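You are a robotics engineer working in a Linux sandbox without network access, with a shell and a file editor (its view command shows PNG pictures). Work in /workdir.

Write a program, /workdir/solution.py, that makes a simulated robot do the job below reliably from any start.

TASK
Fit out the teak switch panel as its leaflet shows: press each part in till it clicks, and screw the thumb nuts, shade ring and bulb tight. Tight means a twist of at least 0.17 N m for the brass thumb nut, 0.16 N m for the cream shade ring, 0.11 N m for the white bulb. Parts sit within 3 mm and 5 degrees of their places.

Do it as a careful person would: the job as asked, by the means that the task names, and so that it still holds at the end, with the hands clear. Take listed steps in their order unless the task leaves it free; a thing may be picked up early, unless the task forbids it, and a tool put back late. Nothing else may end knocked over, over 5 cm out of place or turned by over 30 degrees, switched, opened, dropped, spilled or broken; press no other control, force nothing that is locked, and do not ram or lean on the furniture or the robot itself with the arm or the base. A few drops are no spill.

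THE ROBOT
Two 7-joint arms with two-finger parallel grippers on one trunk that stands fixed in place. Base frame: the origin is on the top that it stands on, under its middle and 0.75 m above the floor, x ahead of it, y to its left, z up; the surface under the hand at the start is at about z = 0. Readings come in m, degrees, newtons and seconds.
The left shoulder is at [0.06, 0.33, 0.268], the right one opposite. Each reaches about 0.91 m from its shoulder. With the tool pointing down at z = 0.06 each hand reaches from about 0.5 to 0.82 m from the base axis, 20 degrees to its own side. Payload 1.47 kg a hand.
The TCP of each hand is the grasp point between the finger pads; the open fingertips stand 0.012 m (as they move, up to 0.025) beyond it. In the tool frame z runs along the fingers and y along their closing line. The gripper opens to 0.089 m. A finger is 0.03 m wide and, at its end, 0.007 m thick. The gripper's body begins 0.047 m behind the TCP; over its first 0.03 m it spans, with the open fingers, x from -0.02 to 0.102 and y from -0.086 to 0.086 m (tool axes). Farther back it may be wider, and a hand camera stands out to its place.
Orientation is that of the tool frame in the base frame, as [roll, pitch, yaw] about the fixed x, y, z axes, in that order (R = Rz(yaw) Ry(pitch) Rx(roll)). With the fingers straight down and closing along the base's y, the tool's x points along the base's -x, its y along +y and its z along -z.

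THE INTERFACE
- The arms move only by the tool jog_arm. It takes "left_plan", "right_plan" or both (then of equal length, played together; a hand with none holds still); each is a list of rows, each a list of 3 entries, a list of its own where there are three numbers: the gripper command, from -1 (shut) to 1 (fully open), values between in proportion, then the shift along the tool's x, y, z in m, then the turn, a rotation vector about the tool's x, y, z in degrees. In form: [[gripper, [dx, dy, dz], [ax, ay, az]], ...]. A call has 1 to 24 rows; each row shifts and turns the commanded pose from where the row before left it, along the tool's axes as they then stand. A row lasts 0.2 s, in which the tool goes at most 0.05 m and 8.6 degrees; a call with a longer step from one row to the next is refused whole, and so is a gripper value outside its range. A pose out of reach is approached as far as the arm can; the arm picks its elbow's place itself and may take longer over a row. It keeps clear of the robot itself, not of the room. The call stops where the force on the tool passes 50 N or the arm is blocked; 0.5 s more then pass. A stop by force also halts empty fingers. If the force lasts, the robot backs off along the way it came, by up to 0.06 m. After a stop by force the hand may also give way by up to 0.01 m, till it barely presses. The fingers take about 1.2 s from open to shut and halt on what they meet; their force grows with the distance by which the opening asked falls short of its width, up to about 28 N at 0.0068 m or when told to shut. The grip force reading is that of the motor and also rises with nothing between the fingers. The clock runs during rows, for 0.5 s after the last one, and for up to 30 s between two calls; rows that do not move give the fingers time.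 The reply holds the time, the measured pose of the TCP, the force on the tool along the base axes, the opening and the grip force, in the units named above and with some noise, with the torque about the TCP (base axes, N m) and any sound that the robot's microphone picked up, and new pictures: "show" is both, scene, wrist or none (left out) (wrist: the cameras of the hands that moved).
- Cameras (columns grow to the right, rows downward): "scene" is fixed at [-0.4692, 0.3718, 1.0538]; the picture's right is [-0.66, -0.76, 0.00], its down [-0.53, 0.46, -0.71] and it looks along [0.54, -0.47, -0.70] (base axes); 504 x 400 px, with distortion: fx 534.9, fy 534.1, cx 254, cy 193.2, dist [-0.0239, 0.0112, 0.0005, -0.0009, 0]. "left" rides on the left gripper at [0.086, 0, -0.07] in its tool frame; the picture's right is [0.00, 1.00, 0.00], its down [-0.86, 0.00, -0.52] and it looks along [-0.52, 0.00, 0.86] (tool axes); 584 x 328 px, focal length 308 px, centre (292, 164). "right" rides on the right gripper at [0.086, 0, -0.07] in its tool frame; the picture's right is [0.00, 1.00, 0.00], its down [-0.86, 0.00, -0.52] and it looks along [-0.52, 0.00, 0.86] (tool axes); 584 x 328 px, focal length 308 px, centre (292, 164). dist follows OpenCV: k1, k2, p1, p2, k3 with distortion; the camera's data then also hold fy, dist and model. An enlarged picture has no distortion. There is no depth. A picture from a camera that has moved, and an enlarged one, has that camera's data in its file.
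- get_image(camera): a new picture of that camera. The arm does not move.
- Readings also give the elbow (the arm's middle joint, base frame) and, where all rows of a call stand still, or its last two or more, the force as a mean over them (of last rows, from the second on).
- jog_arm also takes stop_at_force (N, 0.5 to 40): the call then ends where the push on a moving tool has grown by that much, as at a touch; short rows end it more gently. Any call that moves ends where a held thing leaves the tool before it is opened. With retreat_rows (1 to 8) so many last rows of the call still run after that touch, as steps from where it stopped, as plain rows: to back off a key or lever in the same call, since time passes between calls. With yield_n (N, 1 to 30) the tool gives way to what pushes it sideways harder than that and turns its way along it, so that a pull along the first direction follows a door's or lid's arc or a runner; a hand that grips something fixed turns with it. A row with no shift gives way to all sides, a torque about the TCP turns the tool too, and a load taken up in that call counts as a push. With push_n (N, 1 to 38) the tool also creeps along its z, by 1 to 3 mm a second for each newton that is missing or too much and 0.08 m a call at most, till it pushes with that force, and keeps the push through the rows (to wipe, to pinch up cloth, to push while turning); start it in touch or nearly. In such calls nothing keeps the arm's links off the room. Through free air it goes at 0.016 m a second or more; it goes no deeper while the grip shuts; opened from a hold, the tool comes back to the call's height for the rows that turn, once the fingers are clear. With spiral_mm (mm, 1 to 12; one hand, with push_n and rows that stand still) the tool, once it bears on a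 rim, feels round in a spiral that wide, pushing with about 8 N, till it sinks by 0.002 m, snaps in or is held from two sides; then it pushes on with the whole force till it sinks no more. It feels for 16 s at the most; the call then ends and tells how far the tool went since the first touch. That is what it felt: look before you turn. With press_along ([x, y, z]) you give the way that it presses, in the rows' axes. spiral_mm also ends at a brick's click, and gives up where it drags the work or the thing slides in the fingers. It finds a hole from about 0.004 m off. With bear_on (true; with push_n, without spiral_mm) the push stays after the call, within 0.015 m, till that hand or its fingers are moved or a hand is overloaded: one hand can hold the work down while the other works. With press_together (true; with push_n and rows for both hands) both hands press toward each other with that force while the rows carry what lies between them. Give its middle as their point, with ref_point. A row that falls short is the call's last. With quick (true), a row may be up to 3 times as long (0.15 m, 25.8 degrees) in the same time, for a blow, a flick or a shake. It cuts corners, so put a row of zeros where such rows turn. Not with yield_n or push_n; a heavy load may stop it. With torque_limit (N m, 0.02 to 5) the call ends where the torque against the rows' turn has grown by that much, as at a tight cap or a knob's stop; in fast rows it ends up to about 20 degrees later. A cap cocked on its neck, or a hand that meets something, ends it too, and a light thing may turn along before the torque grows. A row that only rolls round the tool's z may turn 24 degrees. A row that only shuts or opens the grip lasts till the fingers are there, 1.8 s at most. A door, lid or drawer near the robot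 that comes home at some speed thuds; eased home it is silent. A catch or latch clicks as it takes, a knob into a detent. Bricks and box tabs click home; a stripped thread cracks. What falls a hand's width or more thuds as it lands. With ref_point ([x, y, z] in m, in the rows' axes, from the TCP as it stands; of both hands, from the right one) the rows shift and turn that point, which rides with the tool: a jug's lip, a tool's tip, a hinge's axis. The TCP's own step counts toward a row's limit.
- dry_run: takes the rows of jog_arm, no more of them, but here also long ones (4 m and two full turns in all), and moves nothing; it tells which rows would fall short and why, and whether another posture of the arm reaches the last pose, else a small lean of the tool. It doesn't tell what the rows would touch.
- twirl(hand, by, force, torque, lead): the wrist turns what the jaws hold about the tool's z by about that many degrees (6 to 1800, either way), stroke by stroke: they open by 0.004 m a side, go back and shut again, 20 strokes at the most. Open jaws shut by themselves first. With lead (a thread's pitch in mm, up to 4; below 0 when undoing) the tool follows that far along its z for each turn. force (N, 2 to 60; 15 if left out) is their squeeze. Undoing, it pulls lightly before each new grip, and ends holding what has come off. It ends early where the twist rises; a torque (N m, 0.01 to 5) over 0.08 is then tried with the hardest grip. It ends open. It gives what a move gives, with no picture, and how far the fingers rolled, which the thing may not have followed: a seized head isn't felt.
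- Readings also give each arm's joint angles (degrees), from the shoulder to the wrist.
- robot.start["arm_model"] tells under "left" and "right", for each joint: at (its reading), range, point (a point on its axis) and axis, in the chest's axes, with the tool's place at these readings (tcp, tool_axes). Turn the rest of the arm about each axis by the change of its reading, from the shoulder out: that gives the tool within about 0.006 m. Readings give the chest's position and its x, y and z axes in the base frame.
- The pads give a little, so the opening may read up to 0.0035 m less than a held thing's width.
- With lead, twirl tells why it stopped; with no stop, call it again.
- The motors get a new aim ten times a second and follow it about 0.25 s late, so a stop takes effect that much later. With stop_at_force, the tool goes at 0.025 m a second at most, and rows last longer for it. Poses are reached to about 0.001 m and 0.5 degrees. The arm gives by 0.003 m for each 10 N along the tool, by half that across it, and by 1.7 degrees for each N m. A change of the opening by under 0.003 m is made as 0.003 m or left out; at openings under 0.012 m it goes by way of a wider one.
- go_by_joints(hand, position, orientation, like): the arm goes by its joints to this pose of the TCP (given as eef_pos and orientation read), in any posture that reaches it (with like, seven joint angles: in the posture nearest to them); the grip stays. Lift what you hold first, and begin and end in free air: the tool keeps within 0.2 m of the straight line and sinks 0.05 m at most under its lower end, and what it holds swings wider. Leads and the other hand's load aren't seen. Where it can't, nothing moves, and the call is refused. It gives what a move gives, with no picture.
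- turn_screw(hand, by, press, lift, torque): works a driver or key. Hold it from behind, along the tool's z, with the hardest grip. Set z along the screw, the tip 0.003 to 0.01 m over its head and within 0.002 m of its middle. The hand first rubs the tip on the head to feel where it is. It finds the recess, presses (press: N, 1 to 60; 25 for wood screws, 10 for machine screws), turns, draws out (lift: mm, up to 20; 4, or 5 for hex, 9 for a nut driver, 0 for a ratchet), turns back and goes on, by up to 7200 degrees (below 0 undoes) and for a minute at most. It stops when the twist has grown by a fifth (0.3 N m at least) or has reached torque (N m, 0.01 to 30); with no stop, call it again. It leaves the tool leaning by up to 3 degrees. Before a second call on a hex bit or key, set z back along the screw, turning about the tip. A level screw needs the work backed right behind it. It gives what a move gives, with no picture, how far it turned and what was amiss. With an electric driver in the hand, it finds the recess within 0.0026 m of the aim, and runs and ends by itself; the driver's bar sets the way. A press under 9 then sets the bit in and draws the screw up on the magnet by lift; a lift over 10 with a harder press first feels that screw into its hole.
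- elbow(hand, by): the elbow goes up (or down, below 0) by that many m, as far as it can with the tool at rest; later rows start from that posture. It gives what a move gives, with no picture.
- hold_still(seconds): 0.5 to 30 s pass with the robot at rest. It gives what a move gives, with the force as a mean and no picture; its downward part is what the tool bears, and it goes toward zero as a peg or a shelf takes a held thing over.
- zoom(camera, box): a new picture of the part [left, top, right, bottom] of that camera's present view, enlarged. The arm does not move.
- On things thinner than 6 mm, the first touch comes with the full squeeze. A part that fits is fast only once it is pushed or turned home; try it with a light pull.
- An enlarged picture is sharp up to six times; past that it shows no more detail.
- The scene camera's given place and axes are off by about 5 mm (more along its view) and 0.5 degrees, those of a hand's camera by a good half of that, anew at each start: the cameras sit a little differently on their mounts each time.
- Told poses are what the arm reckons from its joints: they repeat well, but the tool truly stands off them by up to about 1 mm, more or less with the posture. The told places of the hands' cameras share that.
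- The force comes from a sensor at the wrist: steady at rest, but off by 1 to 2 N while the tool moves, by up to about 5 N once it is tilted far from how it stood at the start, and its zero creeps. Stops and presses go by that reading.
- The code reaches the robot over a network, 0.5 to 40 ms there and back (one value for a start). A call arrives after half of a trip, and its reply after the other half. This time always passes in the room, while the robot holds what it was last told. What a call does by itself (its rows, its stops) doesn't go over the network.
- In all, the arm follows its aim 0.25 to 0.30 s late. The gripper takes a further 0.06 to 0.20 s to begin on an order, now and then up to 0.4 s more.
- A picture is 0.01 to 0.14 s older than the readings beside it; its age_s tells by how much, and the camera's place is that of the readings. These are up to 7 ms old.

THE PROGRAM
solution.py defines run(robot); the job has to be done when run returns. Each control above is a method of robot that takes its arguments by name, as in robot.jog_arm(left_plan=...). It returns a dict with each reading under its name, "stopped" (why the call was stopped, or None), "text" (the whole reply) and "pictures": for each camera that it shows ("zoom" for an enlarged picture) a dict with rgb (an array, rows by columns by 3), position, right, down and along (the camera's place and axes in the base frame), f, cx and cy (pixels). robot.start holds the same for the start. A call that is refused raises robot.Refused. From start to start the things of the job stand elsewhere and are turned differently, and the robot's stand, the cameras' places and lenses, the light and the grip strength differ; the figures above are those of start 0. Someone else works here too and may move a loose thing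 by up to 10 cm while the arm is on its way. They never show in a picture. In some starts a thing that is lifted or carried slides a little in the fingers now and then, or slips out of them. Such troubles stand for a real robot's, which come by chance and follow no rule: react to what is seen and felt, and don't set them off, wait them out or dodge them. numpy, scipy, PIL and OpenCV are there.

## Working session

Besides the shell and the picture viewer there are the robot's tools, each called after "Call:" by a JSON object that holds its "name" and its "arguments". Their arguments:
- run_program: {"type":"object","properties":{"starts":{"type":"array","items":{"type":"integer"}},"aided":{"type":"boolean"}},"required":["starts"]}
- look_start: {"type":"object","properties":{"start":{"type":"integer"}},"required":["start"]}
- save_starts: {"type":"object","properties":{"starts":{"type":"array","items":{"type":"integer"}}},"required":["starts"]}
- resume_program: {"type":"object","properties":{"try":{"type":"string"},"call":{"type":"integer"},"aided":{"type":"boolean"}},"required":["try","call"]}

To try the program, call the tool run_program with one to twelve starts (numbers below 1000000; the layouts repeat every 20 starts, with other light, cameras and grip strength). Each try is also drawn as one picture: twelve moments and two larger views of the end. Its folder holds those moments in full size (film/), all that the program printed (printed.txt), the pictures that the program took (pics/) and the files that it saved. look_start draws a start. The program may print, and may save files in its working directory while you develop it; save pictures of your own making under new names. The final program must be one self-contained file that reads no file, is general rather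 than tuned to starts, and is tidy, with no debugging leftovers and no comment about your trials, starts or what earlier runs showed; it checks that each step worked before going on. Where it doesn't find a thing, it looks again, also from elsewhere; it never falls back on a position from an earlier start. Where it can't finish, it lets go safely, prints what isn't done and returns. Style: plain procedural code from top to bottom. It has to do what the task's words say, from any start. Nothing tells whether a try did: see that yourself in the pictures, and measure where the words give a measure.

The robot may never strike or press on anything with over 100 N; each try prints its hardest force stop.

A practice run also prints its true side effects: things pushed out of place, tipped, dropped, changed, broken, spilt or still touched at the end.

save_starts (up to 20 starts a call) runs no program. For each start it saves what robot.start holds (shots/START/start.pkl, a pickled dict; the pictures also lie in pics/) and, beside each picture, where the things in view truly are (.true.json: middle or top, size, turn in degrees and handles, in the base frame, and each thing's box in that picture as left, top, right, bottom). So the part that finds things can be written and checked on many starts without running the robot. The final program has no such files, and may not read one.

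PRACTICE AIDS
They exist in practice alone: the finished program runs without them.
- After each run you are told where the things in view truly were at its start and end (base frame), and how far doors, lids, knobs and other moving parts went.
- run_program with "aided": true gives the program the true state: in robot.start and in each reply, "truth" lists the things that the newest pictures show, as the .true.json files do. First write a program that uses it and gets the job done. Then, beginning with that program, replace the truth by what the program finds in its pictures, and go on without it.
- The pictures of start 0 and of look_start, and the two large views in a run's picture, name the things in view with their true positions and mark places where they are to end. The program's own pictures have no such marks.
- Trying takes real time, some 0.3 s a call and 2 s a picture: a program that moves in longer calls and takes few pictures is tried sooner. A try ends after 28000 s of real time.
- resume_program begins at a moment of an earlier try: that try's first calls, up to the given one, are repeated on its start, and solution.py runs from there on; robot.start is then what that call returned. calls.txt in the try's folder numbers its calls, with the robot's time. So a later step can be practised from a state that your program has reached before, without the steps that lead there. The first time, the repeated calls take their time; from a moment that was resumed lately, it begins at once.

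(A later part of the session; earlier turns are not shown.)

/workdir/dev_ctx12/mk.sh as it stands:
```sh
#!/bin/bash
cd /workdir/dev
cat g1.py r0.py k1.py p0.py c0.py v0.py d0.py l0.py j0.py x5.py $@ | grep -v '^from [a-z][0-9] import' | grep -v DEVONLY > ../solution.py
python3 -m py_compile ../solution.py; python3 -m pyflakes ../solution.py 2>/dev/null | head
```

```bash
cd /workdir/dev; cat c0.py
```

```text
from p0 import *

# ---------------------------------------------------------------- keeping clear


def box_points(low, high, spacing):
    """Points (m) over the surface of a box that is given in mm."""
    axes = [np.linspace(a, b, int(np.ceil(abs(b - a) / spacing)) + 1) for a, b in zip(low, high)]
    grid = np.stack(np.meshgrid(*axes), -1).reshape(-1, 3)
    return grid[np.any((grid == low) | (grid == high), 1)] * MM


def gripper_boxes(opening, width):
    """Boxes (mm, tool frame) of one finger and its links, at this opening round a thing of this width."""
    inner, tip = opening / MM / 2, tip_reach(width) / MM
    return [((-16, inner, tip - 10), (16, inner + 7, tip)), ((-16, inner, tip - 43), (16, inner + 13, tip - 10)),
            ((-17, inner, tip - 62), (17, inner + 20, tip - 43)), ((-19, 20, -80), (19, min(inner + 51, 87), tip - 62))]


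GRIPPER_BULK = np.vstack([box_points((-27, -53, -80), (27, 53, -45), 14), box_points((-55, -45, -130), (40, 45, -80), 16),
                          box_points((68, -16, -105), (111, 16, -68), 11), box_points((-40, -40, -250), (40, 40, -130), 20)])
COLUMN = make_shape([turned([(63, 0), (63, 10)]), turned([(50, 10), (50, 150), (70, 200), (70, 330)])])
MAST = make_shape([turned([(48, 0), (48, 70)]), turned([(22, 70), (22, 900)])])
# What the first look round doesn't cover may hold a wall (ahead), or other work and its leaflet (to the left).
UNSEEN = [(make_shape([block(200, 3000, 0, 1000)]), shift(0.76)), (make_shape([block(700, 500, 0, 160)]), shift(0.35, 0.97)),
          (make_shape([np.vstack([oblong(250, 600, 0), oblong(100, 600, 270, x=75)])]), shift(0.6, 0.89))]


@functools.lru_cache(maxsize=None)
def gripper_points(opening, width):
    """Points over the fingers, and over the rest of the gripper."""
    boxes = gripper_boxes(opening, width)
    fingers = np.vstack([box_points(low, high, 4.5) for low, high in boxes[:2]])
    links = np.vstack([box_points(low, high, 10) for low, high in boxes[2:]])
    return np.vstack([fingers, fingers * [1, -1, 1]]), np.vstack([links, links * [1, -1, 1], GRIPPER_BULK])


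def finger_shape(gap):
    """Both fingers as they stand in the hand's own pictures."""
    outline = [(gap / MM / 2 + y, tip_reach(gap) / MM + z) for y, z in ((0, 0), (7, 0), (0, -62), (21, -62))]
    return dict(make_shape([np.array([[x, side * y, z] for x in (-16, 16) for y, z in outline]) * MM
                            for side in (1, -1)]), halo=MM)


def trunk():
    return [(MAST, np.eye(4))] + [(COLUMN, shift(*SHOULDER[hand][:2])) for hand in HANDS]


def clearance(points, obstacles, enough):
    """The least distance from the points to the obstacles, up to enough; below 0 inside one."""
    least, low, high = enough, points.min(0), points.max(0)
    for shape, pose in obstacles:
        middle = carried(pose, shape["middle"])
        if np.linalg.norm(middle - np.clip(middle, low, high)) > shape["radius"] + max(least, 0):
            continue
        local = carried(inverse(pose), points)
        local = local[np.all((local > shape["low"] - least) & (local < shape["high"] + least), 1)]
        for body in shape["bodies"] if len(local) else []:
            least = min(least, (local @ body["planes"][:, :3].T + body["planes"][:, 3]).max(1).min())
    return least


def surroundings(*without):
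    """Shapes and poses of all that is known to stand on the table, and of the unseen room round it."""
    return trunk() + UNSEEN + [(thing["shape"], thing["pose"]) for thing in state["things"]
                               if not any(thing is other for other in without)]


def middle_of(thing):
    return carried(thing["pose"], thing["shape"]["middle"])


def the(name):
    return next((thing for thing in state["things"] if thing["kind"] == name), None)


def loose_parts():
    return [thing for thing in state["things"] if thing["kind"] in PARTS and "seat" not in thing]


def forget(things):
    state["things"] = [thing for thing in state["things"] if not any(thing is other for other in things)]


def skin(shape):
    """Points over a shape, close enough together to tell its distance from other things."""
    if "skin" not in shape:
        runs = [np.linspace(start, end, 2 + int(np.linalg.norm(end - start) / 0.008)) for start, end in shape["edges"][:, :2]]
        shape["skin"] = np.unique(np.vstack(runs).round(3), axis=0)
    return shape["skin"]


def gap_between(one, other, enough=0.05):
    return min(clearance(carried(a["pose"], skin(a["shape"])), [(b["shape"], b["pose"])], enough)
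               for a, b in ((one, other), (other, one)))


def waiting_shoulder(hand):
    """The middle of the housing that the other arm turns toward this hand while it waits."""
    return SHOULDER[other_hand(hand)] * [1, 1.11, 1] + [0.045, 0, 0]


def link_room(hand, tool, opening):
    """How far the fingers' links, which the robot itself leaves out of account, stay from the waiting arm's shoulder."""
    side = min(opening / 2 + 0.051, 0.087)
    corners = carried(tool, list(itertools.product((-0.02, 0.02), (-side, side), (-0.05, -0.08))))
    return np.linalg.norm(corners - waiting_shoulder(hand), axis=1).min() - 0.072


def links_clear(hand, tools):
    rooms = [link_room(hand, tool, finger_gap(hand)) for tool in tools]
    return min(rooms) > min(0, rooms[0] - 0.001)


def berth(hand, tool, opening):
    """By how much a hand stays outside what is kept free round the columns, their feet and the waiting arm's shoulder.
    Each ball on the gripper has its least distance from the cores of these."""
    half = opening / MM / 2
    balls = [(x, side * (half + 3), 18, 74) for x in (-8, 8) for side in (1, -1)]
    balls += [(0, side * (half / 2 + 51), -46, 73) for side in (1, -1)]
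    balls = np.array(balls + [(0, 0, -79, 114), (0, 0, -114, 123), (0, 0, -200, 116), (88, 0, -78, 85)]) * MM
    cores = [[(x - back, y, 0), (x + front, y, height)] for x, y, _ in SHOULDER.values()
             for back, front, height in ((0, 0, 0.31), (0.037, 0.017, 0.068))]
    cores = np.array(cores + [[waiting_shoulder(hand) - 0.08 * UP, waiting_shoulder(hand)]])
    places = carried(tool, balls[:, :3])[:, None]
    spare = np.linalg.norm(places - np.clip(places, cores[:, 0], cores[:, 1]), axis=2) - balls[:, 3:]
    return min(spare.min(), link_room(hand, tool, opening))


def crowding(hand, tool, opening, width, obstacles):
    """The cost of standing at this pose, the fingers opened round a thing of some width: 0 with room all round,
    infinite where something would be hit or where the robot keeps its hands from itself."""
    spare = berth(hand, tool, opening)
    posture = easiest_posture(hand, tool) if spare > -0.002 else None
    if posture is None:
        return np.inf
    fingers, bulk = (carried(tool, points) for points in gripper_points(opening, width))
    arm = forearm(posture)
    near = clearance(fingers, obstacles, 0.008)
    far = min(clearance(bulk, obstacles, 0.04), bulk[:, 2].min(), arm[:, 2].min() - 0.06,
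              clearance(arm, obstacles[3:], 0.1) - 0.06, np.linalg.norm(arm[:, :2], axis=1).min() - 0.06)
    if near < 0.0008 or fingers[:, 2].min() < 0.001 or far < 0.004:
        return np.inf
    behind = max(0, 0.02 - posture["wrist"][0]) * (abs(posture["wrist"][1]) < SHOULDER["left"][1])
    return 4 * np.exp(-near / 0.0015) + 3 * np.exp(-far / 0.012) + 5 * np.exp(-spare / 0.007) + 60 * behind


def other_hand(hand):
    return HANDS[hand == "left"]


def hand_points(opening, held=None):
    """Points over the gripper and the part that it holds."""
    points = list(gripper_points(round(opening, 3), round(opening, 3)))
    return np.vstack(points + ([carried(inverse(held["hold"]), skin(held["thing"]["shape"]))] if held else []))


def own_points(hand):
    """Points over a gripper as it is told to stand, and over what it holds."""
    opening = (state["grip"][hand] + 1) / 2 * WIDEST if state["grip"][hand] > -1 else finger_gap(hand)
    return hand_points(opening, state["held"] if state["held"] and state["held"]["hand"] == hand else None)


def keeps_clear(clouds, obstacles, least, most):
    """Whether points that move from cloud to cloud keep a margin from the table and the obstacles. The margin grows
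    from the least, or what there is at the start, to the most with the way from either end."""
    def room(cloud):
        return min(clearance(cloud, obstacles, most), cloud[:, 2].min())

    ends = [(clouds[0], min(least, room(clouds[0]) - 0.001)), (clouds[-1], least)]
    return all(room(cloud) >= min(most, *(base + 0.3 * np.abs(cloud - end)[:, :2].max() for end, base in ends))
               for cloud in clouds[::-1])


def line_clear(hand, start, goal, points):
    tools = poses_between(start, [start, goal], 0.02, 8)
    return links_clear(hand, tools) and keeps_clear([carried(tool, points) for tool in tools], surroundings(), 0.001, 0.015)


def swing_clear(hand, first, last, points):
    """Whether the arm keeps clear, and near enough to the straight way, as its joints go evenly between two postures."""
    count = 3 + int(np.abs(last["joints"] - first["joints"]).max() / 4)
    stages = [posture_of(hand, joints) for joints in np.linspace(first["joints"], last["joints"], count)]
    places = np.array([stage["tool"][:3, 3] for stage in stages])
    straight = np.linspace(places[0], places[-1], 40)
    stray = np.linalg.norm(places[:, None] - straight, axis=2).min(1).max()
    return (stray < 0.18 and places[:, 2].min() > straight[:, 2].min() - 0.04
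            and links_clear(hand, [stage["tool"] for stage in stages])
            and keeps_clear([forearm(stage) for stage in stages], surroundings()[3:], 0.065, 0.085)
            and keeps_clear([carried(stage["tool"], points) for stage in stages], surroundings(), 0.008, 0.03))


# ---------------------------------------------------------------- getting about

CRUISE = (0.15, 0.21, 0.28, 0.35)


def bearing_of(hand, pose):
    return heading(pose[:3, 3] - SHOULDER[hand])


def station(hand, bearing, radius=0.32, height=0.36):
    """The posture with the tool straight down at a place in free air, given from the shoulder's column."""
    return easiest_posture(hand, shift(*SHOULDER[hand][:2], height) @ turn("z", bearing) @ shift(radius) @ turn("x", 180))


def poses_over(hand, pose, height):
    """Poses so much higher: straight up, back along the fingers, and up and away from either column or toward its own."""
    own, other = (height / 2 * turn("z", bearing_of(side, pose))[:3, 0] for side in (hand, other_hand(hand)))
    aside = [shift(*way) @ raised(pose, height) for way in (own, other, other - own, -own)]
    return [raised(pose, height), pose @ shift(z=-height)] + aside


def rise(hand, height):
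    """Lifts the tool by the first way that the robot's own body leaves open; if there is none, only till it touches."""
    start = state["aim"][hand]
    for goal in poses_over(hand, start, height):
        if links_clear(hand, poses_between(start, [start, goal], 0.02, 8)) and in_reach(hand, [goal]):
            return jog(hand, [goal])
    log("RISE guarded")  # DEV
    return jog(hand, [raised(start, height)], stop_at_force=5)


def by_joints(hand, posture):
    """Takes the arm to a posture. Tells whether it got there."""
    tool = posture["tool"]
    try:
        reply = call("go_by_joints", hand=hand, position=tool[:3, 3].tolist(), like=posture["joints"].tolist(),
                     orientation=Rotation.from_matrix(tool[:3, :3]).as_euler("xyz", degrees=True).tolist())
    except state["robot"].Refused as e:
        log("JOINTS REFUSED", str(e)[:200])  # DEV
        return False
    if np.abs(joint_angles(hand) - posture["joints"]).max() > 12: log("JOINTS OFF", (joint_angles(hand) - posture["joints"]).round())  # DEV
    if reply["stopped"]:
        raise Setback("the arm was stopped on its way")
    if apart(tool, tool_pose(hand))[0] < 0.002:
        state["aim"][hand] = tool
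    return True


def go_straight(hand, goal, after, points):
    """Takes the tool straight to a pose if the way is open and it can go on from there. Tells whether it did."""
    if not line_clear(hand, state["aim"][hand], goal, points) or not in_reach(hand, [goal, *after]):
        return False
    there = jog(hand, [goal])
    if state["reading"]["stopped"]:
        raise Setback("the arm was stopped on its way")
    return there


def lookout(hand, bearing):
    """A high station near this bearing with nothing else near."""
    side = 1 if hand == "left" else -1
    return station(hand, side * np.clip(side * bearing, -50, 80))


def straighten(hand):
    """Draws a hand that stands high in to a lookout and lets the arm take its easiest posture there."""
    start = state["aim"][hand]
    rest = lookout(hand, bearing_of(hand, start))
    drawn_in = shift(*(rest["tool"] - start)[:3, 3]) @ start
    if line_clear(hand, start, drawn_in, own_points(hand)):
        jog(hand, [drawn_in])
    if tool_pose(hand)[2, 3] > 0.28:
        by_joints(hand, rest)


def swings(hand, there, height, points):
    """Yields lists of postures by which the arm can swing to stand over a posture, at about this height."""
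    now, goal, gap = posture_of(hand, joint_angles(hand)), there["tool"], finger_gap(hand)
    bearings = np.linspace(bearing_of(hand, now["tool"]), bearing_of(hand, goal), 3)
    routes = [[], [lookout(hand, bearings[1])], [station(hand, bearing, 0.16) for bearing in bearings]]
    for pose in poses_over(hand, goal, height - goal[2, 3]) if goal[2, 3] < height - 0.01 else [goal]:
        over = easiest_posture(hand, pose, there)
        spare = [berth(hand, step, gap) for step in poses_between(goal, [goal, pose], 0.02, 8)]
        if (over and np.abs(over["joints"] - there["joints"]).max() < 100 and min(spare) > min(0.003, spare[0] - 0.001)
                and line_clear(hand, pose, goal, points)):
            for vias in routes if height > CRUISE[0] else [[]]:
                rolls = np.linspace(now["joints"][6], over["joints"][6], len(vias) + 2)[1:]
                stops = [posture_of(hand, np.r_[via["joints"][:6], roll]) for via, roll in zip(vias, rolls)] + [over]
                if all(swing_clear(hand, first, last, points) for first, last in zip([now] + stops, stops)):
                    yield stops


def swing_over(hand, there, points, lowest):
    """Rises no higher than need be and swings the arm to stand over a posture. Returns the posture reached, or None."""
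    for height in [height for height in CRUISE if height >= lowest]:
        if tool_pose(hand)[2, 3] < height - 0.01:
            rise(hand, height - tool_pose(hand)[2, 3])
        for stops in itertools.islice(swings(hand, there, height, points), 3):
            if by_joints(hand, stops[0]):
                if all(by_joints(hand, stop) for stop in stops[1:]):
                    return stops[-1]
                break
    return None


def travel(hand, goal, after=(), lowest=0.0):
    """Takes the tool, and what it holds, over all that stands on the table to a pose in free air from which it can go
    on through some more poses. Tells whether it got there."""
    points = own_points(hand)
    there = easiest_posture(hand, goal, easiest_posture(hand, after[0]) if after else None)
    if not there:
        return False
    if np.abs(there["joints"] - joint_angles(hand)).max() < 30 and go_straight(hand, goal, after, points):
        return True
    over = swing_over(hand, there, points, lowest)
    if not over:
        log("TRAVEL no swing")  # DEV
        straighten(hand)
        over = swing_over(hand, there, points, lowest)
    if not over or go_straight(hand, goal, after, points):
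        return bool(over)
    log("TRAVEL no descent")  # DEV
    return (over["tool"] is not goal and swing_clear(hand, over, there, points) and by_joints(hand, there)
            and go_straight(hand, goal, after, points))


def reach(hand, goal, after=()):
    if not travel(hand, goal, after):
        raise Setback("there is no way for the arm")


# An arm that waits stands out on its own side, where it leaves the most room for the other; it comes and goes by its gate.
GATE = {"left": station("left", 80), "right": station("right", -80)}
PARKING = {"left": station("left", 130, 0.52, 0.3), "right": station("right", -130, 0.52, 0.3)}


def is_parked(hand):
    return apart(PARKING[hand]["tool"], tool_pose(hand))[0] < 0.02


def park(hand):
    if not is_parked(hand):
        reach(hand, GATE[hand]["tool"])
        by_joints(hand, PARKING[hand])


def use(hand):
    """Gets one hand ready for work, with the other out of its way."""
    park(other_hand(hand))
    state["busy"] = hand
    if is_parked(hand):
        by_joints(hand, GATE[hand])


# ---------------------------------------------------------------- choosing a grasp

LEANS = (0, -12, 12, -22, 22, -32, 32, -40, 40, -45, 45, -50, 50, -55, 55)
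BACK = 0.075
STROKE = 90
GENTLE, STEEP = 25, 56
STRAIGHT_DOWN = -31


def cheapest_first(entries, *tests):
    """Yields the entries, cheapest first. Each test adds to an entry's cost, and is only made when it matters."""
    queue = [(entry["cost"], number, 0, entry) for number, entry in enumerate(entries)]
    heapq.heapify(queue)
    while queue:
        cost, number, done, entry = heapq.heappop(queue)
        if done == len(tests):
            yield dict(entry, cost=cost)
        else:
            cost += tests[done](entry)
            if np.isfinite(cost):
                heapq.heappush(queue, (cost, number, done + 1, entry))


def remembering(function):
    """A function of a hand, a pose and some sizes that works each answer out only once."""
    answers = {}

    def answer(hand, pose, *sizes):
        key = (hand, (pose.round(4) + 0.0).tobytes(), *sizes)
        if key not in answers:
            answers[key] = function(hand, pose, *sizes)
        return answers[key]
    return answer


posture_at = remembering(easiest_posture)


def strain_at(hand, *tools):
    """The greatest strain at some poses; infinite if one is out of reach or the wrist must unwind between them."""
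    postures = [posture_at(hand, tool) for tool in tools]
    if not all(postures) or np.ptp([posture["joints"][6] for posture in postures]) > 150:
        return np.inf
    return max(posture["strain"] for posture in postures)


def finger_place(grip, lean, poses):
    """The tool's pose in a part's frame that lays the pads best on a grip's faces, clear of the table at all poses."""
    across = np.array([np.cos(np.radians(lean)), -np.sin(np.radians(lean))])
    ahead = np.array([across[1], -across[0]])
    face = np.stack(np.meshgrid(np.linspace(-1, 1, 7) * grip["half"] + grip["middle"],
                                np.linspace(grip["low"], grip["high"], 9)), -1).reshape(-1, 2)
    centre = face.mean(0)
    tips = centre + np.stack(np.meshgrid(np.arange(-20, 20.1, 2), np.arange(-20, 20.1, 1)), -1).reshape(-1, 2)
    for side in (-16, 16):
        if grip["cost"] or across[0] > 0.5:
            tips = tips[(tips + side * across)[:, 1] >= grip["deepest"]]
        for pose in poses:
            up = (pose @ grip["frame"])[2]
            tips = tips[(tips + side * across) @ up[[0, 2]] + up[3] / MM - abs(up[1]) * (grip["width"] / 2 + 12) >= 2.5]
    offsets = face[None] - tips[:, None]
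    touched = (np.abs(offsets @ across) < 15) & (offsets @ ahead < -1) & (offsets @ ahead > -34)
    touched &= np.any(touched & (offsets @ ahead < -6), 1)[:, None]
    if not touched.any():
        return None, np.inf
    aside = np.abs(touched @ face[:, 0] / np.maximum(touched.sum(1), 1) - grip["middle"])
    cost = 0.12 / (touched.mean(1) + 0.01) + aside / 15 + np.linalg.norm(tips - 13 * ahead - centre, axis=1) / 40
    along, height = tips[cost.argmin()] * MM
    tool = shift(along, 0, height) @ turn("y", lean) @ turn("x", 180) @ shift(z=-tip_reach(grip["width"] * MM))
    return grip["frame"] @ tool, cost.min() + grip["cost"]


def slant(tool):
    return np.degrees(np.arccos(np.clip(-tool[2, 2], -1, 1)))


def askew_pose(pose, degrees):
    """A pose turned about the upright through its own place."""
    return shift(*pose[:3, 3]) @ turn("z", degrees) @ shift(*-pose[:3, 3]) @ pose


def pick_pose(pose, grasp):
    return askew_pose(pose, grasp["askew"]) @ grasp["hold"]


def grasps(name, pose, landing, hands, steepest=STEEP, makeshift=False):
    """Ways to hold a part that lies at this pose, so that it can also be set down as landing shows. Makeshift ways hold
    it by one end, or come askew and turn it as the fingers shut."""
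    kind = KINDS[name]
    floors = {0.0} | {other["pose"][2, 3] + KINDS[other["kind"]]["deck"] * MM for other in state["things"]
                      if "deck" in KINDS.get(other["kind"], {}) and other["kind"] != name
                      and clearance(carried(pose, kind["shape"]["points"]), [(other["shape"], other["pose"])], 1) < 0.02}
    ends = [dict(grip, half=5, middle=side * grip["half"], cost=grip["cost"] + 1.5)
            for grip in kind["grips"] for side in (1, -1) if makeshift and grip["half"] >= 15]
    found = []
    for grip, bearing in itertools.product(kind["grips"] + ends, range(0, 1 if kind["turns"] else 180, 30)):
        grip = dict(grip, frame=turn("z", bearing) @ grip["frame"])
        up, up_later = (pose @ grip["frame"])[2], (landing @ grip["frame"])[2]
        if max(abs(up[1]), abs(up_later[1])) > 0.45:
            continue
        askews = (0, -15, 15, -30, 30) if makeshift and min(2 * grip["half"], 30) >= grip["width"] else [0]
        for lean, floor in itertools.product(np.degrees(np.arctan2(up_later[0], up_later[2])) + LEANS, floors):
            axes = grip["frame"] @ turn("y", lean) @ turn("x", 180)
            if slant(pose @ axes) > STEEP or slant(landing @ axes) > steepest:
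                continue
            held, cost = finger_place(grip, lean, [raised(pose, -floor), landing])
            cost += (slant(landing @ axes) / 30) ** 2 + (slant(pose @ axes) / 60) ** 2
            for hand, roll, askew in itertools.product(hands, (0, 180), askews) if np.isfinite(cost) else []:
                hold = held @ turn("z", roll)
                flat_sight = (slant(landing @ hold @ turn("y", STRAIGHT_DOWN)) / 62) ** 4
                found.append({"hand": hand, "hold": hold, "width": grip["width"] * MM, "askew": askew,
                              "cost": cost + flat_sight + abs(askew) / 8 + 0.4 * (hand != state["busy"])})
    return found


def picking(pose, obstacles):
    """Two tests for grasps of a part at this pose: the arm's strain, and the room for the opened fingers."""
    @remembering
    def room(hand, tool, width, span):
        cost, opening = min((crowding(hand, tool, span + spare, width, obstacles) + 0.003 / spare, span + spare)
                            for spare in (0.016, 0.011, 0.007))
        if np.isfinite(cost):
            cost += crowding(hand, tool @ shift(z=-BACK), opening, width, obstacles) / 2
        return cost, opening

    def roomy(grasp):
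        span = round(grasp["width"] + 0.04 * abs(np.sin(np.radians(grasp["askew"]))), 4)
        cost, grasp["opening"] = room(grasp["hand"], pick_pose(pose, grasp), grasp["width"], span)
        return cost
    return (lambda grasp: 0.6 * strain_at(grasp["hand"], pick_pose(pose, grasp))), roomy


def placing(obstacles):
    """Two tests for grasps with a goal: the arm's strain there, and the room for the fingers to let go. An arm that is
    folded up can't press."""
    room = remembering(lambda hand, tool, width: crowding(hand, tool, width + 0.008, width, obstacles))

    def tools(plan):
        return [plan["goal"] @ plan["hold"] @ turn("z", roll) for roll in plan.get("rolls", [0])]

    def strain(plan):
        posture = posture_at(plan["hand"], tools(plan)[0])
        folded = np.exp(-max(posture["slack"], 0) / 0.005) if posture and plan.get("seating") else 0
        return strain_at(plan["hand"], *tools(plan)) + 6 * folded
    return strain, lambda plan: max(room(plan["hand"], tool, plan["width"]) for tool in tools(plan))


def alike_turns(name):
    """The turns about its own z after which a part looks the same."""
    return [turn("z", angle) for angle in np.arange(0, 360, 360 / (KINDS[name]["turns"] or 12))]


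def upright_step(hand, seat):
    """The least step that brings a seat to where a hand works upright with ease: its arm neither folded up nor stretched
    out, and well off the other arm's column."""
    place = seat[:3, 3]
    for side, nearest, farthest in ((hand, 0.208, 0.695), (other_hand(hand), 0.175, np.inf)):
        line = (place - SHOULDER[side]) * [1, 1, 0]
        place = place + line * (np.clip(np.linalg.norm(line), nearest, farthest) / np.linalg.norm(line) - 1)
    return place - seat[:3, 3]


def screwing_hands(seat, slack):
    return [hand for hand in state["calibrated"] if np.linalg.norm(upright_step(hand, seat)) < slack]


def seat_grasps(name, pose, seat, steepest=GENTLE):
    """Each grasp of a part at this pose with each way to turn it into its seat."""
    hands, rolls = state["calibrated"], [0]
    if "thread" in KINDS[name]:
        hands, rolls, steepest = screwing_hands(seat, 0.014), [0, STROKE / 2, STROKE], 1
    return [dict(grasp, goal=seat @ alike, seating=True, rolls=rolls)
            for grasp in grasps(name, pose, seat, hands, STEEP if "plug" in KINDS[name] else steepest)
            for alike in alike_turns(name)]


def direct_plans(thing, seat, steepest, unheeded=()):
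    """Ways to take a part straight to its seat, best first."""
    reach, room = picking(thing["pose"], surroundings(*unheeded))
    reach_later, room_later = placing(surroundings(thing, *unheeded))
    yield from cheapest_first(seat_grasps(thing["kind"], thing["pose"], seat, steepest), reach, reach_later, room, room_later)


def best_of_each_hand(entries, count, *tests):
    return [entry for hand in HANDS for entry in
            itertools.islice(cheapest_first([entry for entry in entries if entry["hand"] == hand], *tests), count)]


def resting_poses(name):
    """One pose for each side that a part can lie on; a plug doesn't stand on its pins."""
    poses = [rest @ alike for rest, _ in RESTS[name] for alike in alike_turns(name)
             if rest[2, 2] < 0.9 or "plug" not in KINDS[name]]
    return list({(pose[2, :3].round(2) + 0.0).tobytes(): pose for pose in reversed(poses)}.values())


def landings(thing):
    """The ways to set a part down on the table: as it lies, or nearer to upright."""
    poses = resting_poses(thing["kind"])
    same = max(poses, key=lambda pose: pose[2, :3] @ thing["pose"][2, :3])
    return [same] + [pose for pose in poses if pose[2, 2] > same[2, 2] + 0.4]


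def ferry_plans(thing, seat, spots, unheeded=()):
    """Ways to set a part down on a free spot from where it can go to its seat (or anywhere, with no seat), best first."""
    name, others = thing["kind"], surroundings(thing, *unheeded)
    plans = []
    for landing in landings(thing) if spots else []:
        choices = grasps(name, thing["pose"], landing, HANDS, makeshift=True)
        picks = best_of_each_hand(choices, 8, *picking(thing["pose"], surroundings(*unheeded)))
        onward = None if seat is None else best_of_each_hand(seat_grasps(name, landing, seat), 6, *placing(others))
        for (spot, cost), angle in itertools.product(spots if onward != [] else [], range(0, 360, 30)):
            goal = shift(*spot) @ turn("z", angle) @ landing
            plans += [dict(pick, goal=goal, onward=onward, seating=False, cost=pick["cost"] + cost - 4 * landing[2, 2]
                           + min((later["cost"] for later in onward or []), default=0)) for pick in picks]
    ways_on = {}

    def way_on(plan):
        key = plan["goal"].tobytes()
        if plan["onward"] and key not in ways_on:
            best = next(cheapest_first(plan["onward"], *picking(plan["goal"], others)), {"cost": np.inf})
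            ways_on[key] = best["cost"] - min(later["cost"] for later in plan["onward"])
        return ways_on.get(key, 0)
    yield from cheapest_first(plans, *placing(others), way_on)
```

```bash
cd /workdir/dev; OMP_NUM_THREADS=1 python3 mkres.py 045_start169 47 3; ./mk.sh xr.py; grep -n "SHOT 4[5-9]\|SETBACK\|=====" ../runs/045_start169/log.txt | head -24 | cut -c1-150; cat x5.py; cat xe.py
```

```text
clock 487.5 right None
call ['478', '487.5', 's', 'jog_arm']
170:===== ('red module', (-117, -45, 15)) 72 23
254:===== ('white module', (-88, -45, 15)) 176 32
302:===== ('white module', (-59, -45, 15)) 220 35
348:===== ('brown module', (-30, -45, 15)) 262 40
395:===== ('white module', (-1, -45, 15)) 302 43
443:===== ('brown module', (28, -45, 15)) 347 47
489:===== ('bell module', (57, -45, 15)) 389 51
536:===== ('cover strip', (-30, -45, 46)) 431 57
555:SETBACK cover strip the cover strip didn't come up
582:SHOT 45
592:SHOT 46
593:SETBACK cover strip the part isn't seen between the fingers
600:SHOT 47
609:SHOT 48
613:SHOT 49
638:SETBACK cover strip the cover strip isn't to be seen
676:SETBACK cover strip the cover strip isn't to be seen
714:SETBACK cover strip the cover strip isn't to be seen
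752:SETBACK cover strip the cover strip isn't to be seen
790:SETBACK cover strip the cover strip isn't to be seen
828:SETBACK cover strip the cover strip isn't to be seen
866:SETBACK cover strip the cover strip isn't to be seen
1120:SETBACK cover strip no fingertip gets to the cover strip
1165:SETBACK cover strip the cover strip isn't to be seen
import pickle,time
np.set_printoptions(precision=3,suppress=True,linewidth=200,legacy='1.25')
LOG=open('log.txt','w')
def log(*a): print(*a,file=LOG,flush=True)
def trace(control,a):
    r=state['reading']
    h=a.get('hand') or ('left' if 'left_plan' in a else 'right')
    extra=[l[:330] for l in r['text'].split('\n') if not l.startswith(('left_','right_','chest','clock','stops so')) and 'joints allow' not in l and 'force on the tool changed' not in l]
    f=lambda v,n=1:' '.join(f'{x:.{n}f}' for x in v)
    opt={k:v for k,v in a.items() if k not in('hand','left_plan','right_plan','position','orientation','like','press_along')}
    log(f"  t{r['clock']:.0f}",control[:3],h[0],f(np.array(r[h+'_eef_pos'])*1000),'|',f(r[h+'_orientation']),'F',f(r[h+'_wrist_force']),'T',f(r[h+'_wrist_torque'],2),'g',r[h+'_finger_gap'],r[h+'_grasp_force'],'q',f(r[h+'_joint angles'],0),opt or '','STOP' if r['stopped'] else '',extra or '')
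SHOTS=[]
def brief(t): return {k:(v if k!='shape' else v['points'] if t['kind'] not in KINDS else None) for k,v in t.items() if k!='guesses'}
def keep_shot(reply,view):
    held=state['held']; picture=dict(reply['pictures']['zoom'],truth=reply.get('truth'))
    if not SHOTS: log('KEYS',list(reply))
    SHOTS.append(dict({k:v for k,v in picture.items() if k!='rgb'},hand=view['hand'],tool=view['tool'],gap=finger_gap(view['hand']),mount=dict(state['mount']),tint=dict(state['table tint']),lost=list(state['lost']),
        things=[brief(t) for t in state['things']],held=held and dict(held,thing=brief(held['thing'])),clock=state['reading']['clock']))
    log('SHOT',len(SHOTS)-1)
    if len(SHOTS)%10==0: dump()
def dump(): pickle.dump((SHOTS,{k:state.get(k) for k in('bare','top','calibrated','told mount')}),open('shots.pkl','wb'))
def log_plan(tag,th,p): log(tag,th['kind'],p['hand'],f"seat {p['seating']} c{p['cost']:.1f} w{p['width']*1000:.0f} o{p['opening']*1000:.0f} s{slant(pick_pose(th['pose'],p)):.0f}/{slant(p['goal']@p['hold']):.0f} a{p['askew']}",middle_of(th),p['goal'][:3,3])
def log_things():
    for t in state['things']: log('THING',t['kind'],middle_of(t),round(t['pose'][2,2],1),round(t.get('sure',0),2),(t['shape']['high']-t['shape']['low']) if t['kind'] not in KINDS else '')
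_run=run
def run(robot):
    y=next(t for t in robot.start['truth'] if t['name']=='teak board')['centre'][1]
    if min(abs(y-v) for v in (-0.019,-0.449,-0.239))<0.0015:
        KINDS['cover strip']['grips']=[g for g in KINDS['cover strip']['grips'] if abs(g['middle'])==100]; log('FORCED end grip')
    _run(robot)
```

Call:
{"name": "resume_program", "arguments": {"try": "045_start169", "call": 478}}

```text
start 169: the program ran to its end; ended at 1184 s after 274 calls; force stops 0; side effects: none; picture: runs/046_start169/film.png
truly, at the start (base frame, m): teak board middle [0.291, -0.545, 0.034], turned -87.0 degrees; cream cover strip middle [0.432, -0.483, 0.005], turned -89.0 degrees; red indicator module middle [0.012, -0.249, 0.022], turned 170.0 degrees; white switch module middle [0.515, -0.242, 0.022], turned -3.0 degrees; brown switch module middle [0.17, -0.366, 0.022], turned -180.0 degrees; white switch module middle [0.451, -0.18, 0.022], turned 158.0 degrees; brown switch module middle [0.249, -0.3, 0.022], turned 18.0 degrees; black bell push module middle [0.362, -0.154, 0.022], turned 10.0 degrees; brass thumb nut middle [0.343, -0.24, 0.009], turned 8.0 degrees; brass thumb nut middle [0.227, -0.21, 0.009], turned -179.0 degrees; porcelain fuse carrier middle [0.025, -0.143, 0.022], turned -88.0 degrees; porcelain fuse carrier middle [0.317, -0.31, 0.022], turned -139.0 degrees; white socket module middle [0.115, -0.566, 0.015], turned 99.0 degrees; brown socket module middle [0.101, -0.807, 0.015], turned -89.0 degrees; black charger middle [0.323, -0.788, 0.011], turned -13.0 degrees; green night light middle [0.122, -0.675, 0.031], turned 27.0 degrees
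truly, at the end (base frame, m): teak board middle [0.299, -0.55, 0.034], turned -84.0 degrees; cream cover strip middle [0.251, -0.525, 0.051], turned 96.0 degrees; red indicator module middle [0.242, -0.439, 0.038], turned 96.0 degrees; white switch module middle [0.255, -0.554, 0.038], turned -84.0 degrees; white switch module middle [0.245, -0.467, 0.037], turned 96.0 degrees; brown switch module middle [0.257, -0.583, 0.038], turned 96.0 degrees; white switch module middle [0.249, -0.496, 0.037], turned 96.0 degrees; brown switch module middle [0.252, -0.525, 0.038], turned -84.0 degrees; black bell push module middle [0.26, -0.611, 0.037], turned -84.0 degrees; brass thumb nut middle [0.263, -0.637, 0.065], turned -68.0 degrees; brass thumb nut middle [0.24, -0.413, 0.065], turned 95.0 degrees; porcelain fuse carrier middle [0.025, -0.143, 0.022], turned -88.0 degrees; porcelain fuse carrier middle [0.317, -0.31, 0.022], turned -139.0 degrees; white socket module middle [0.115, -0.566, 0.015], turned 99.0 degrees; brown socket module middle [0.101, -0.807, 0.015], turned -89.0 degrees; black charger middle [0.323, -0.788, 0.011], turned -13.0 degrees
cover strip: the arm can't get to the seat
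('cover strip', (-30, -45, 46)) True
('thumb nut', (-143, -45, 56)) True
('thumb nut', (83, -45, 56)) True
```

```bash
cd /workdir/dev; cut -c1-190 ../runs/046_start169/log.txt | sed -n 1,110p | grep -v "^  t.* \(dry\|hol\)" | awk 'length>0' | cut -c1-170 | head -90
```

```text
===== ('cover strip', (-30, -45, 46)) 488 1
  t488 jog r 247.9 -483.3 198.9 | -179.9 -30.9 -100.0 F 0.4 0.6 0.2 T -0.03 0.09 -0.02 g 0.0888 0.0 q -20 -55 8 168 -27 66 95   
  t489 jog r 247.9 -483.3 198.9 | -179.9 -30.9 -100.0 F 0.6 0.6 0.1 T -0.02 0.11 -0.04 g 0.0888 0.0 q -20 -55 8 168 -27 66 95   
KEYS ['stopped', 'text', '1.00 times; it has an f, cx and cy of its own', 'pictures']
SHOT 0
  t494 jog r 247.5 -483.2 247.2 | 180.0 -31.3 -99.9 F 0.5 0.9 0.4 T -0.03 0.08 -0.02 g 0.0888 0.0 q -20 -57 8 162 -26 74 91   
  t494 jog r 247.3 -483.2 246.8 | 179.9 -31.3 -99.9 F 0.7 0.7 0.3 T -0.01 0.12 -0.04 g 0.0888 0.1 q -20 -57 8 162 -26 74 91   
SHOT 1
  t496 jog r 247.3 -483.2 246.8 | 179.9 -31.3 -99.9 F 0.7 0.5 0.3 T 0.00 0.12 -0.04 g 0.0701 0.0 q -20 -57 8 162 -26 74 91   
REHEARSED right 1.3 True
  t498 go_ r 244.5 -517.2 146.6 | 179.7 0.2 -86.1 F 0.4 0.6 0.4 T -0.08 0.06 -0.01 g 0.0701 0.0 q -43 -37 -2 163 -2 54 42   
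  t499 jog r 244.4 -517.2 146.4 | 179.7 0.1 -86.1 F 0.2 0.6 0.4 T -0.08 0.04 -0.01 g 0.0701 0.0 q -43 -37 -2 163 -2 54 42   
PLAN cover strip right seat True c1.3 w54 o70 s0/0 a0 [ 0.244 -0.517  0.052] [ 0.244 -0.517  0.046]
  t500 jog r 244.4 -517.2 146.4 | 179.7 0.1 -86.1 F 0.4 0.8 0.4 T -0.10 0.06 -0.01 g 0.0701 0.1 q -43 -37 -2 163 -2 54 42   
SHOT 2
HOVER cover strip sure 0.93 share 0.93 [0.185 0.057 0.122] 0.6
  t500 jog r 244.4 -517.4 103.8 | 179.3 -0.1 -86.7 F 1.0 0.8 0.7 T -0.10 0.15 -0.01 g 0.0701 0.1 q -43 -30 -2 167 -2 44 43   
  t502 jog r 243.8 -516.9 71.5 | 179.3 -0.2 -86.6 F 0.8 0.4 0.4 T -0.05 0.12 -0.01 g 0.0701 0.0 q -43 -24 -2 169 -3 35 43 {'stop_at_force': 5}  
  t504 jog r 243.8 -516.9 71.6 | 179.3 -0.2 -86.6 F 0.5 0.2 0.7 T -0.03 0.09 0.00 g 0.0541 27.7 q -43 -24 -2 169 -3 35 43   
  t505 jog r 243.4 -517.8 121.0 | 179.3 -0.2 -86.6 F 0.6 0.2 -0.8 T -0.02 0.10 -0.01 g 0.0541 27.7 q -43 -34 -2 166 -2 48 43   
  t506 jog r 243.2 -517.9 122.6 | 180.0 -0.1 -86.6 F 0.5 0.3 -0.8 T -0.03 0.08 -0.02 g 0.0541 26.7 q -43 -34 -3 166 -2 48 42   
  t507 jog r 243.3 -517.9 122.7 | 180.0 -0.1 -86.6 F 0.6 0.1 -0.9 T -0.01 0.10 -0.02 g 0.0541 27.0 q -43 -34 -3 166 -2 48 42   
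SHOT 3
HELD cover strip [ 0.12 -0.28  1.26] [0. 0. 0.] 0.87 1
BOARD [ 0.08 -0.4 ] 0.06 0.87 [0.87, 0.87, 0.87, 0.87, 0.87, 0.87, 0.87]
LINE [  0.176   0.271 -21.519] 0.27
  t509 jog r 243.3 -516.7 101.5 | -179.9 -0.1 -86.2 F 0.6 0.3 0.5 T -0.04 0.10 -0.01 g 0.0339 1.2 q -43 -31 -3 168 -2 43 42  STOP ['stopped in row 4 (right hand): the hel
SETBACK cover strip the arm can't get to the seat
  t511 jog r 243.4 -516.7 101.5 | -179.9 -0.1 -86.1 F 0.7 0.4 0.6 T -0.05 0.11 -0.01 g 0.0 22.8 q -43 -31 -3 168 -2 43 42   
  t512 jog r 243.2 -516.7 141.8 | -179.9 -0.2 -86.2 F 0.7 0.0 0.0 T 0.01 0.11 -0.01 g 0.0 22.2 q -43 -37 -3 164 -2 53 42   
  t514 go_ r 247.5 -482.4 199.3 | -179.9 -31.2 -100.2 F 0.8 0.4 0.3 T 0.02 0.13 -0.05 g 0.0 22.7 q -20 -56 8 168 -27 66 96   
  t515 jog r 247.5 -482.5 199.0 | -180.0 -31.2 -100.1 F 0.6 0.6 0.3 T -0.01 0.11 -0.03 g 0.0 22.4 q -20 -56 8 168 -27 66 96   
  t517 jog r 247.5 -482.5 198.9 | -180.0 -31.2 -100.1 F 0.6 0.5 0.5 T 0.01 0.11 -0.04 g 0.0888 0.0 q -20 -56 8 168 -27 66 96   
  t518 jog r 247.5 -482.5 198.9 | -180.0 -31.2 -100.2 F 0.6 0.6 0.4 T -0.01 0.10 -0.03 g 0.0888 0.0 q -20 -56 8 168 -27 66 96   
SHOT 4
  t523 jog r 247.5 -483.8 246.7 | -179.8 -30.7 -99.7 F 0.4 0.1 0.2 T 0.04 0.08 -0.03 g 0.0888 0.1 q -20 -58 7 162 -26 73 90   
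  t524 jog r 247.5 -483.8 246.5 | -179.8 -30.7 -99.7 F 0.3 0.1 0.2 T 0.04 0.07 -0.03 g 0.0888 0.1 q -20 -58 7 162 -26 73 90   
SHOT 5
  t525 jog r 247.5 -483.8 246.5 | -179.8 -30.7 -99.7 F 0.5 0.2 0.3 T 0.03 0.09 -0.03 g 0.0701 0.1 q -20 -58 7 162 -26 73 90   
REHEARSED right 1.6 True
  t531 go_ r 243.5 -517.8 145.9 | -180.0 0.1 93.6 F 0.4 0.5 0.4 T -0.06 0.08 -0.01 g 0.0701 0.0 q -38 -38 -8 164 -6 54 -134   
  t532 jog r 243.6 -517.8 146.1 | -180.0 0.2 93.6 F 0.4 0.2 0.5 T -0.02 0.07 -0.01 g 0.0701 0.0 q -38 -38 -8 164 -6 54 -134   
PLAN cover strip right seat True c1.6 w54 o70 s0/0 a0 [ 0.244 -0.518  0.052] [ 0.244 -0.518  0.046]
  t532 jog r 243.6 -517.8 146.0 | -180.0 0.2 93.6 F 0.5 0.1 0.4 T 0.00 0.08 -0.01 g 0.0701 0.0 q -38 -38 -8 164 -6 54 -134   
SHOT 6
HOVER cover strip sure 0.92 share 0.92 [-0.299 -0.054 -0.226] 0.2
  t533 jog r 243.1 -517.5 103.8 | -179.9 0.1 93.6 F 1.0 0.2 0.4 T -0.03 0.15 -0.02 g 0.0701 0.2 q -37 -31 -10 168 -7 44 -134   
  t535 jog r 243.4 -517.5 71.7 | -180.0 0.1 93.6 F 0.8 0.2 0.3 T -0.02 0.13 -0.01 g 0.0701 0.1 q -37 -24 -11 170 -8 35 -134 {'stop_at_force': 5}  
  t537 jog r 243.2 -517.3 71.6 | 179.8 -0.1 93.6 F 0.4 0.5 0.5 T -0.08 0.08 -0.01 g 0.0541 27.6 q -37 -24 -11 170 -8 35 -134   
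  t538 jog r 243.4 -517.2 121.0 | 179.8 -0.2 93.6 F 0.5 0.2 -0.9 T -0.02 0.08 -0.01 g 0.0541 27.2 q -38 -34 -9 166 -6 48 -135   
  t539 jog r 244.1 -517.3 123.4 | 179.8 -0.2 93.6 F 0.7 0.7 -0.5 T -0.08 0.11 -0.01 g 0.0541 27.9 q -38 -34 -9 166 -6 49 -135   
  t540 jog r 244.1 -517.3 123.4 | 179.8 -0.2 93.6 F 0.4 0.5 -0.6 T -0.06 0.07 -0.01 g 0.0541 27.6 q -38 -34 -9 166 -6 48 -135   
SHOT 7
HELD cover strip [-0.8  -0.05  1.01] [ 0.  -0.2 -0. ] 0.89 1
BOARD [ 0.01 -0.1 ] 0.14 0.89 [0.89, 0.89, 0.89, 0.66, 0.46, 0.89, 0.89]
LINE [ -0.264   0.328 -22.473] 0.22
  t542 jog r 243.5 -517.1 101.3 | -179.9 0.2 93.6 F 0.5 0.2 -0.5 T -0.01 0.09 -0.01 g 0.0541 27.3 q -38 -31 -9 168 -7 43 -134   
  t542 jog r 243.5 -517.1 100.9 | -179.9 0.2 93.6 F 0.6 0.5 -0.2 T -0.06 0.11 -0.01 g 0.0541 27.7 q -38 -31 -9 168 -7 43 -134   
SHOT 8
HELD cover strip [-0.01  0.   -0.02] [ 0. -0. -0.] 0.9 1
BOARD [ 0.1  -0.29] 0.04 0.9 [0.91, 0.44, 0.64, 0.64, 0.41, 0.91, 0.9]
LINE [ 0.42  -0.19   0.006] 0.41
  t546 jog r 243.7 -517.7 71.6 | 179.9 -0.2 93.6 F 0.7 0.6 0.4 T -0.07 0.14 -0.02 g 0.0541 27.7 q -37 -24 -10 169 -7 35 -134 {'stop_at_force': 6.0} STOP 
  t548 jog r 243.9 -517.6 71.4 | -180.0 -0.2 93.6 F 1.0 2.9 8.8 T -0.20 0.01 -0.12 g 0.0541 27.4 q -37 -24 -10 169 -7 35 -134 {'push_n': 10, 'yield_n': 1}  
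LOW [-0.02  -0.31   0.494]
  t548 jog r 243.7 -517.8 71.3 | -180.0 -0.3 93.6 F 0.3 2.3 8.5 T -0.39 0.04 -0.14 g 0.0541 27.3 q -37 -24 -10 169 -7 35 -134   
SHOT 9
HELD cover strip [ 0.04 -0.01 -0.23] [-0.  -0.1  0. ] 0.93 1
LAID 0.6603822258968873
  t550 jog r 243.6 -517.8 71.3 | -180.0 -0.3 93.6 F 0.9 0.2 0.5 T -0.02 0.14 -0.01 g 0.0624 0.1 q -37 -24 -10 169 -7 35 -134   
  t551 jog r 242.7 -515.9 126.4 | -179.8 -0.3 93.7 F 0.5 0.4 0.7 T -0.05 0.09 -0.01 g 0.0624 0.0 q -37 -35 -10 165 -7 50 -134   
SETTLE 0.0053 0.2
  t552 jog r 242.7 -515.9 126.4 | -179.8 -0.4 93.6 F 0.7 0.1 0.4 T 0.00 0.10 -0.01 g 0.0624 0.0 q -37 -35 -10 165 -7 50 -134   
  t553 jog r 243.6 -518.1 131.9 | -179.8 -0.4 93.6 F 0.7 0.0 0.5 T 0.01 0.11 -0.01 g 0.0624 0.1 q -37 -35 -10 164 -7 51 -134   
===== ('thumb nut', (-143, -45, 56)) 553 12
  t555 jog r 243.4 -518.0 131.6 | -179.9 -0.6 93.6 F 0.6 0.2 0.2 T -0.02 0.10 -0.01 g 0.0525 0.2 q -37 -35 -10 164 -7 51 -134   
REHEARSED right 1.4 True
  t556 jog r 243.7 -518.3 150.2 | -179.9 -0.6 93.6 F 0.5 0.4 0.6 T -0.06 0.09 -0.01 g 0.0525 0.0 q -36 -38 -10 162 -7 55 -134   
  t559 go_ r 335.5 -654.8 147.7 | 180.0 0.1 -56.4 F 0.5 0.3 0.0 T -0.04 0.08 -0.01 g 0.0525 0.1 q -63 -2 13 133 1 49 6   
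  t560 jog r 335.5 -654.6 147.7 | 180.0 0.1 -56.4 F 0.8 0.6 0.1 T -0.08 0.13 -0.01 g 0.0525 0.1 q -63 -2 13 133 1 49 6   
  t561 jog r 335.5 -654.6 147.7 | 180.0 0.1 -56.4 F 0.5 0.3 0.1 T -0.03 0.09 -0.01 g 0.0525 0.0 q -63 -2 13 133 1 49 6   
SHOT 10
BOARD [-0.32  0.87] 0.02 0.78 [0.81, 0.53, 0.8, 0.79, 0.78, 0.55, 0.57]
SLIDE right [ 0.014 -0.006  0.   ] 0
  t562 jog r 335.8 -653.6 104.6 | 180.0 0.1 -56.4 F 0.4 0.4 0.3 T -0.06 0.06 -0.02 g 0.0525 0.1 q -62 3 13 136 -1 41 8   
  t564 jog r 335.7 -653.7 71.9 | 180.0 0.0 -56.4 F 0.6 0.3 0.4 T -0.04 0.10 -0.01 g 0.0525 0.1 q -69 7 19 138 -4 36 10 {'stop_at_force': 5}  
  t566 jog r 335.5 -654.1 72.1 | 179.9 0.0 -56.6 F -0.4 1.1 3.0 T 0.04 0.02 -0.10 g 0.0347 27.9 q -69 7 19 138 -4 36 10   
  t567 jog r 348.6 -659.1 72.1 | 179.8 0.4 -56.9 F -2.7 3.2 3.1 T -0.09 0.30 -0.33 g 0.0344 27.8 q -68 10 19 135 -5 37 12 {'stop_at_force': 15}  
  t569 jog r 348.7 -659.1 72.1 | 179.7 0.4 -56.8 F 0.6 0.1 0.7 T -0.01 0.10 -0.01 g 0.052 0.1 q -67 10 19 135 -5 37 12   
  t570 jog r 350.0 -660.1 141.7 | 180.0 -0.1 -56.3 F 0.8 0.3 0.5 T -0.03 0.13 -0.01 g 0.052 0.1 q -67 1 19 131 -0 48 8   
```

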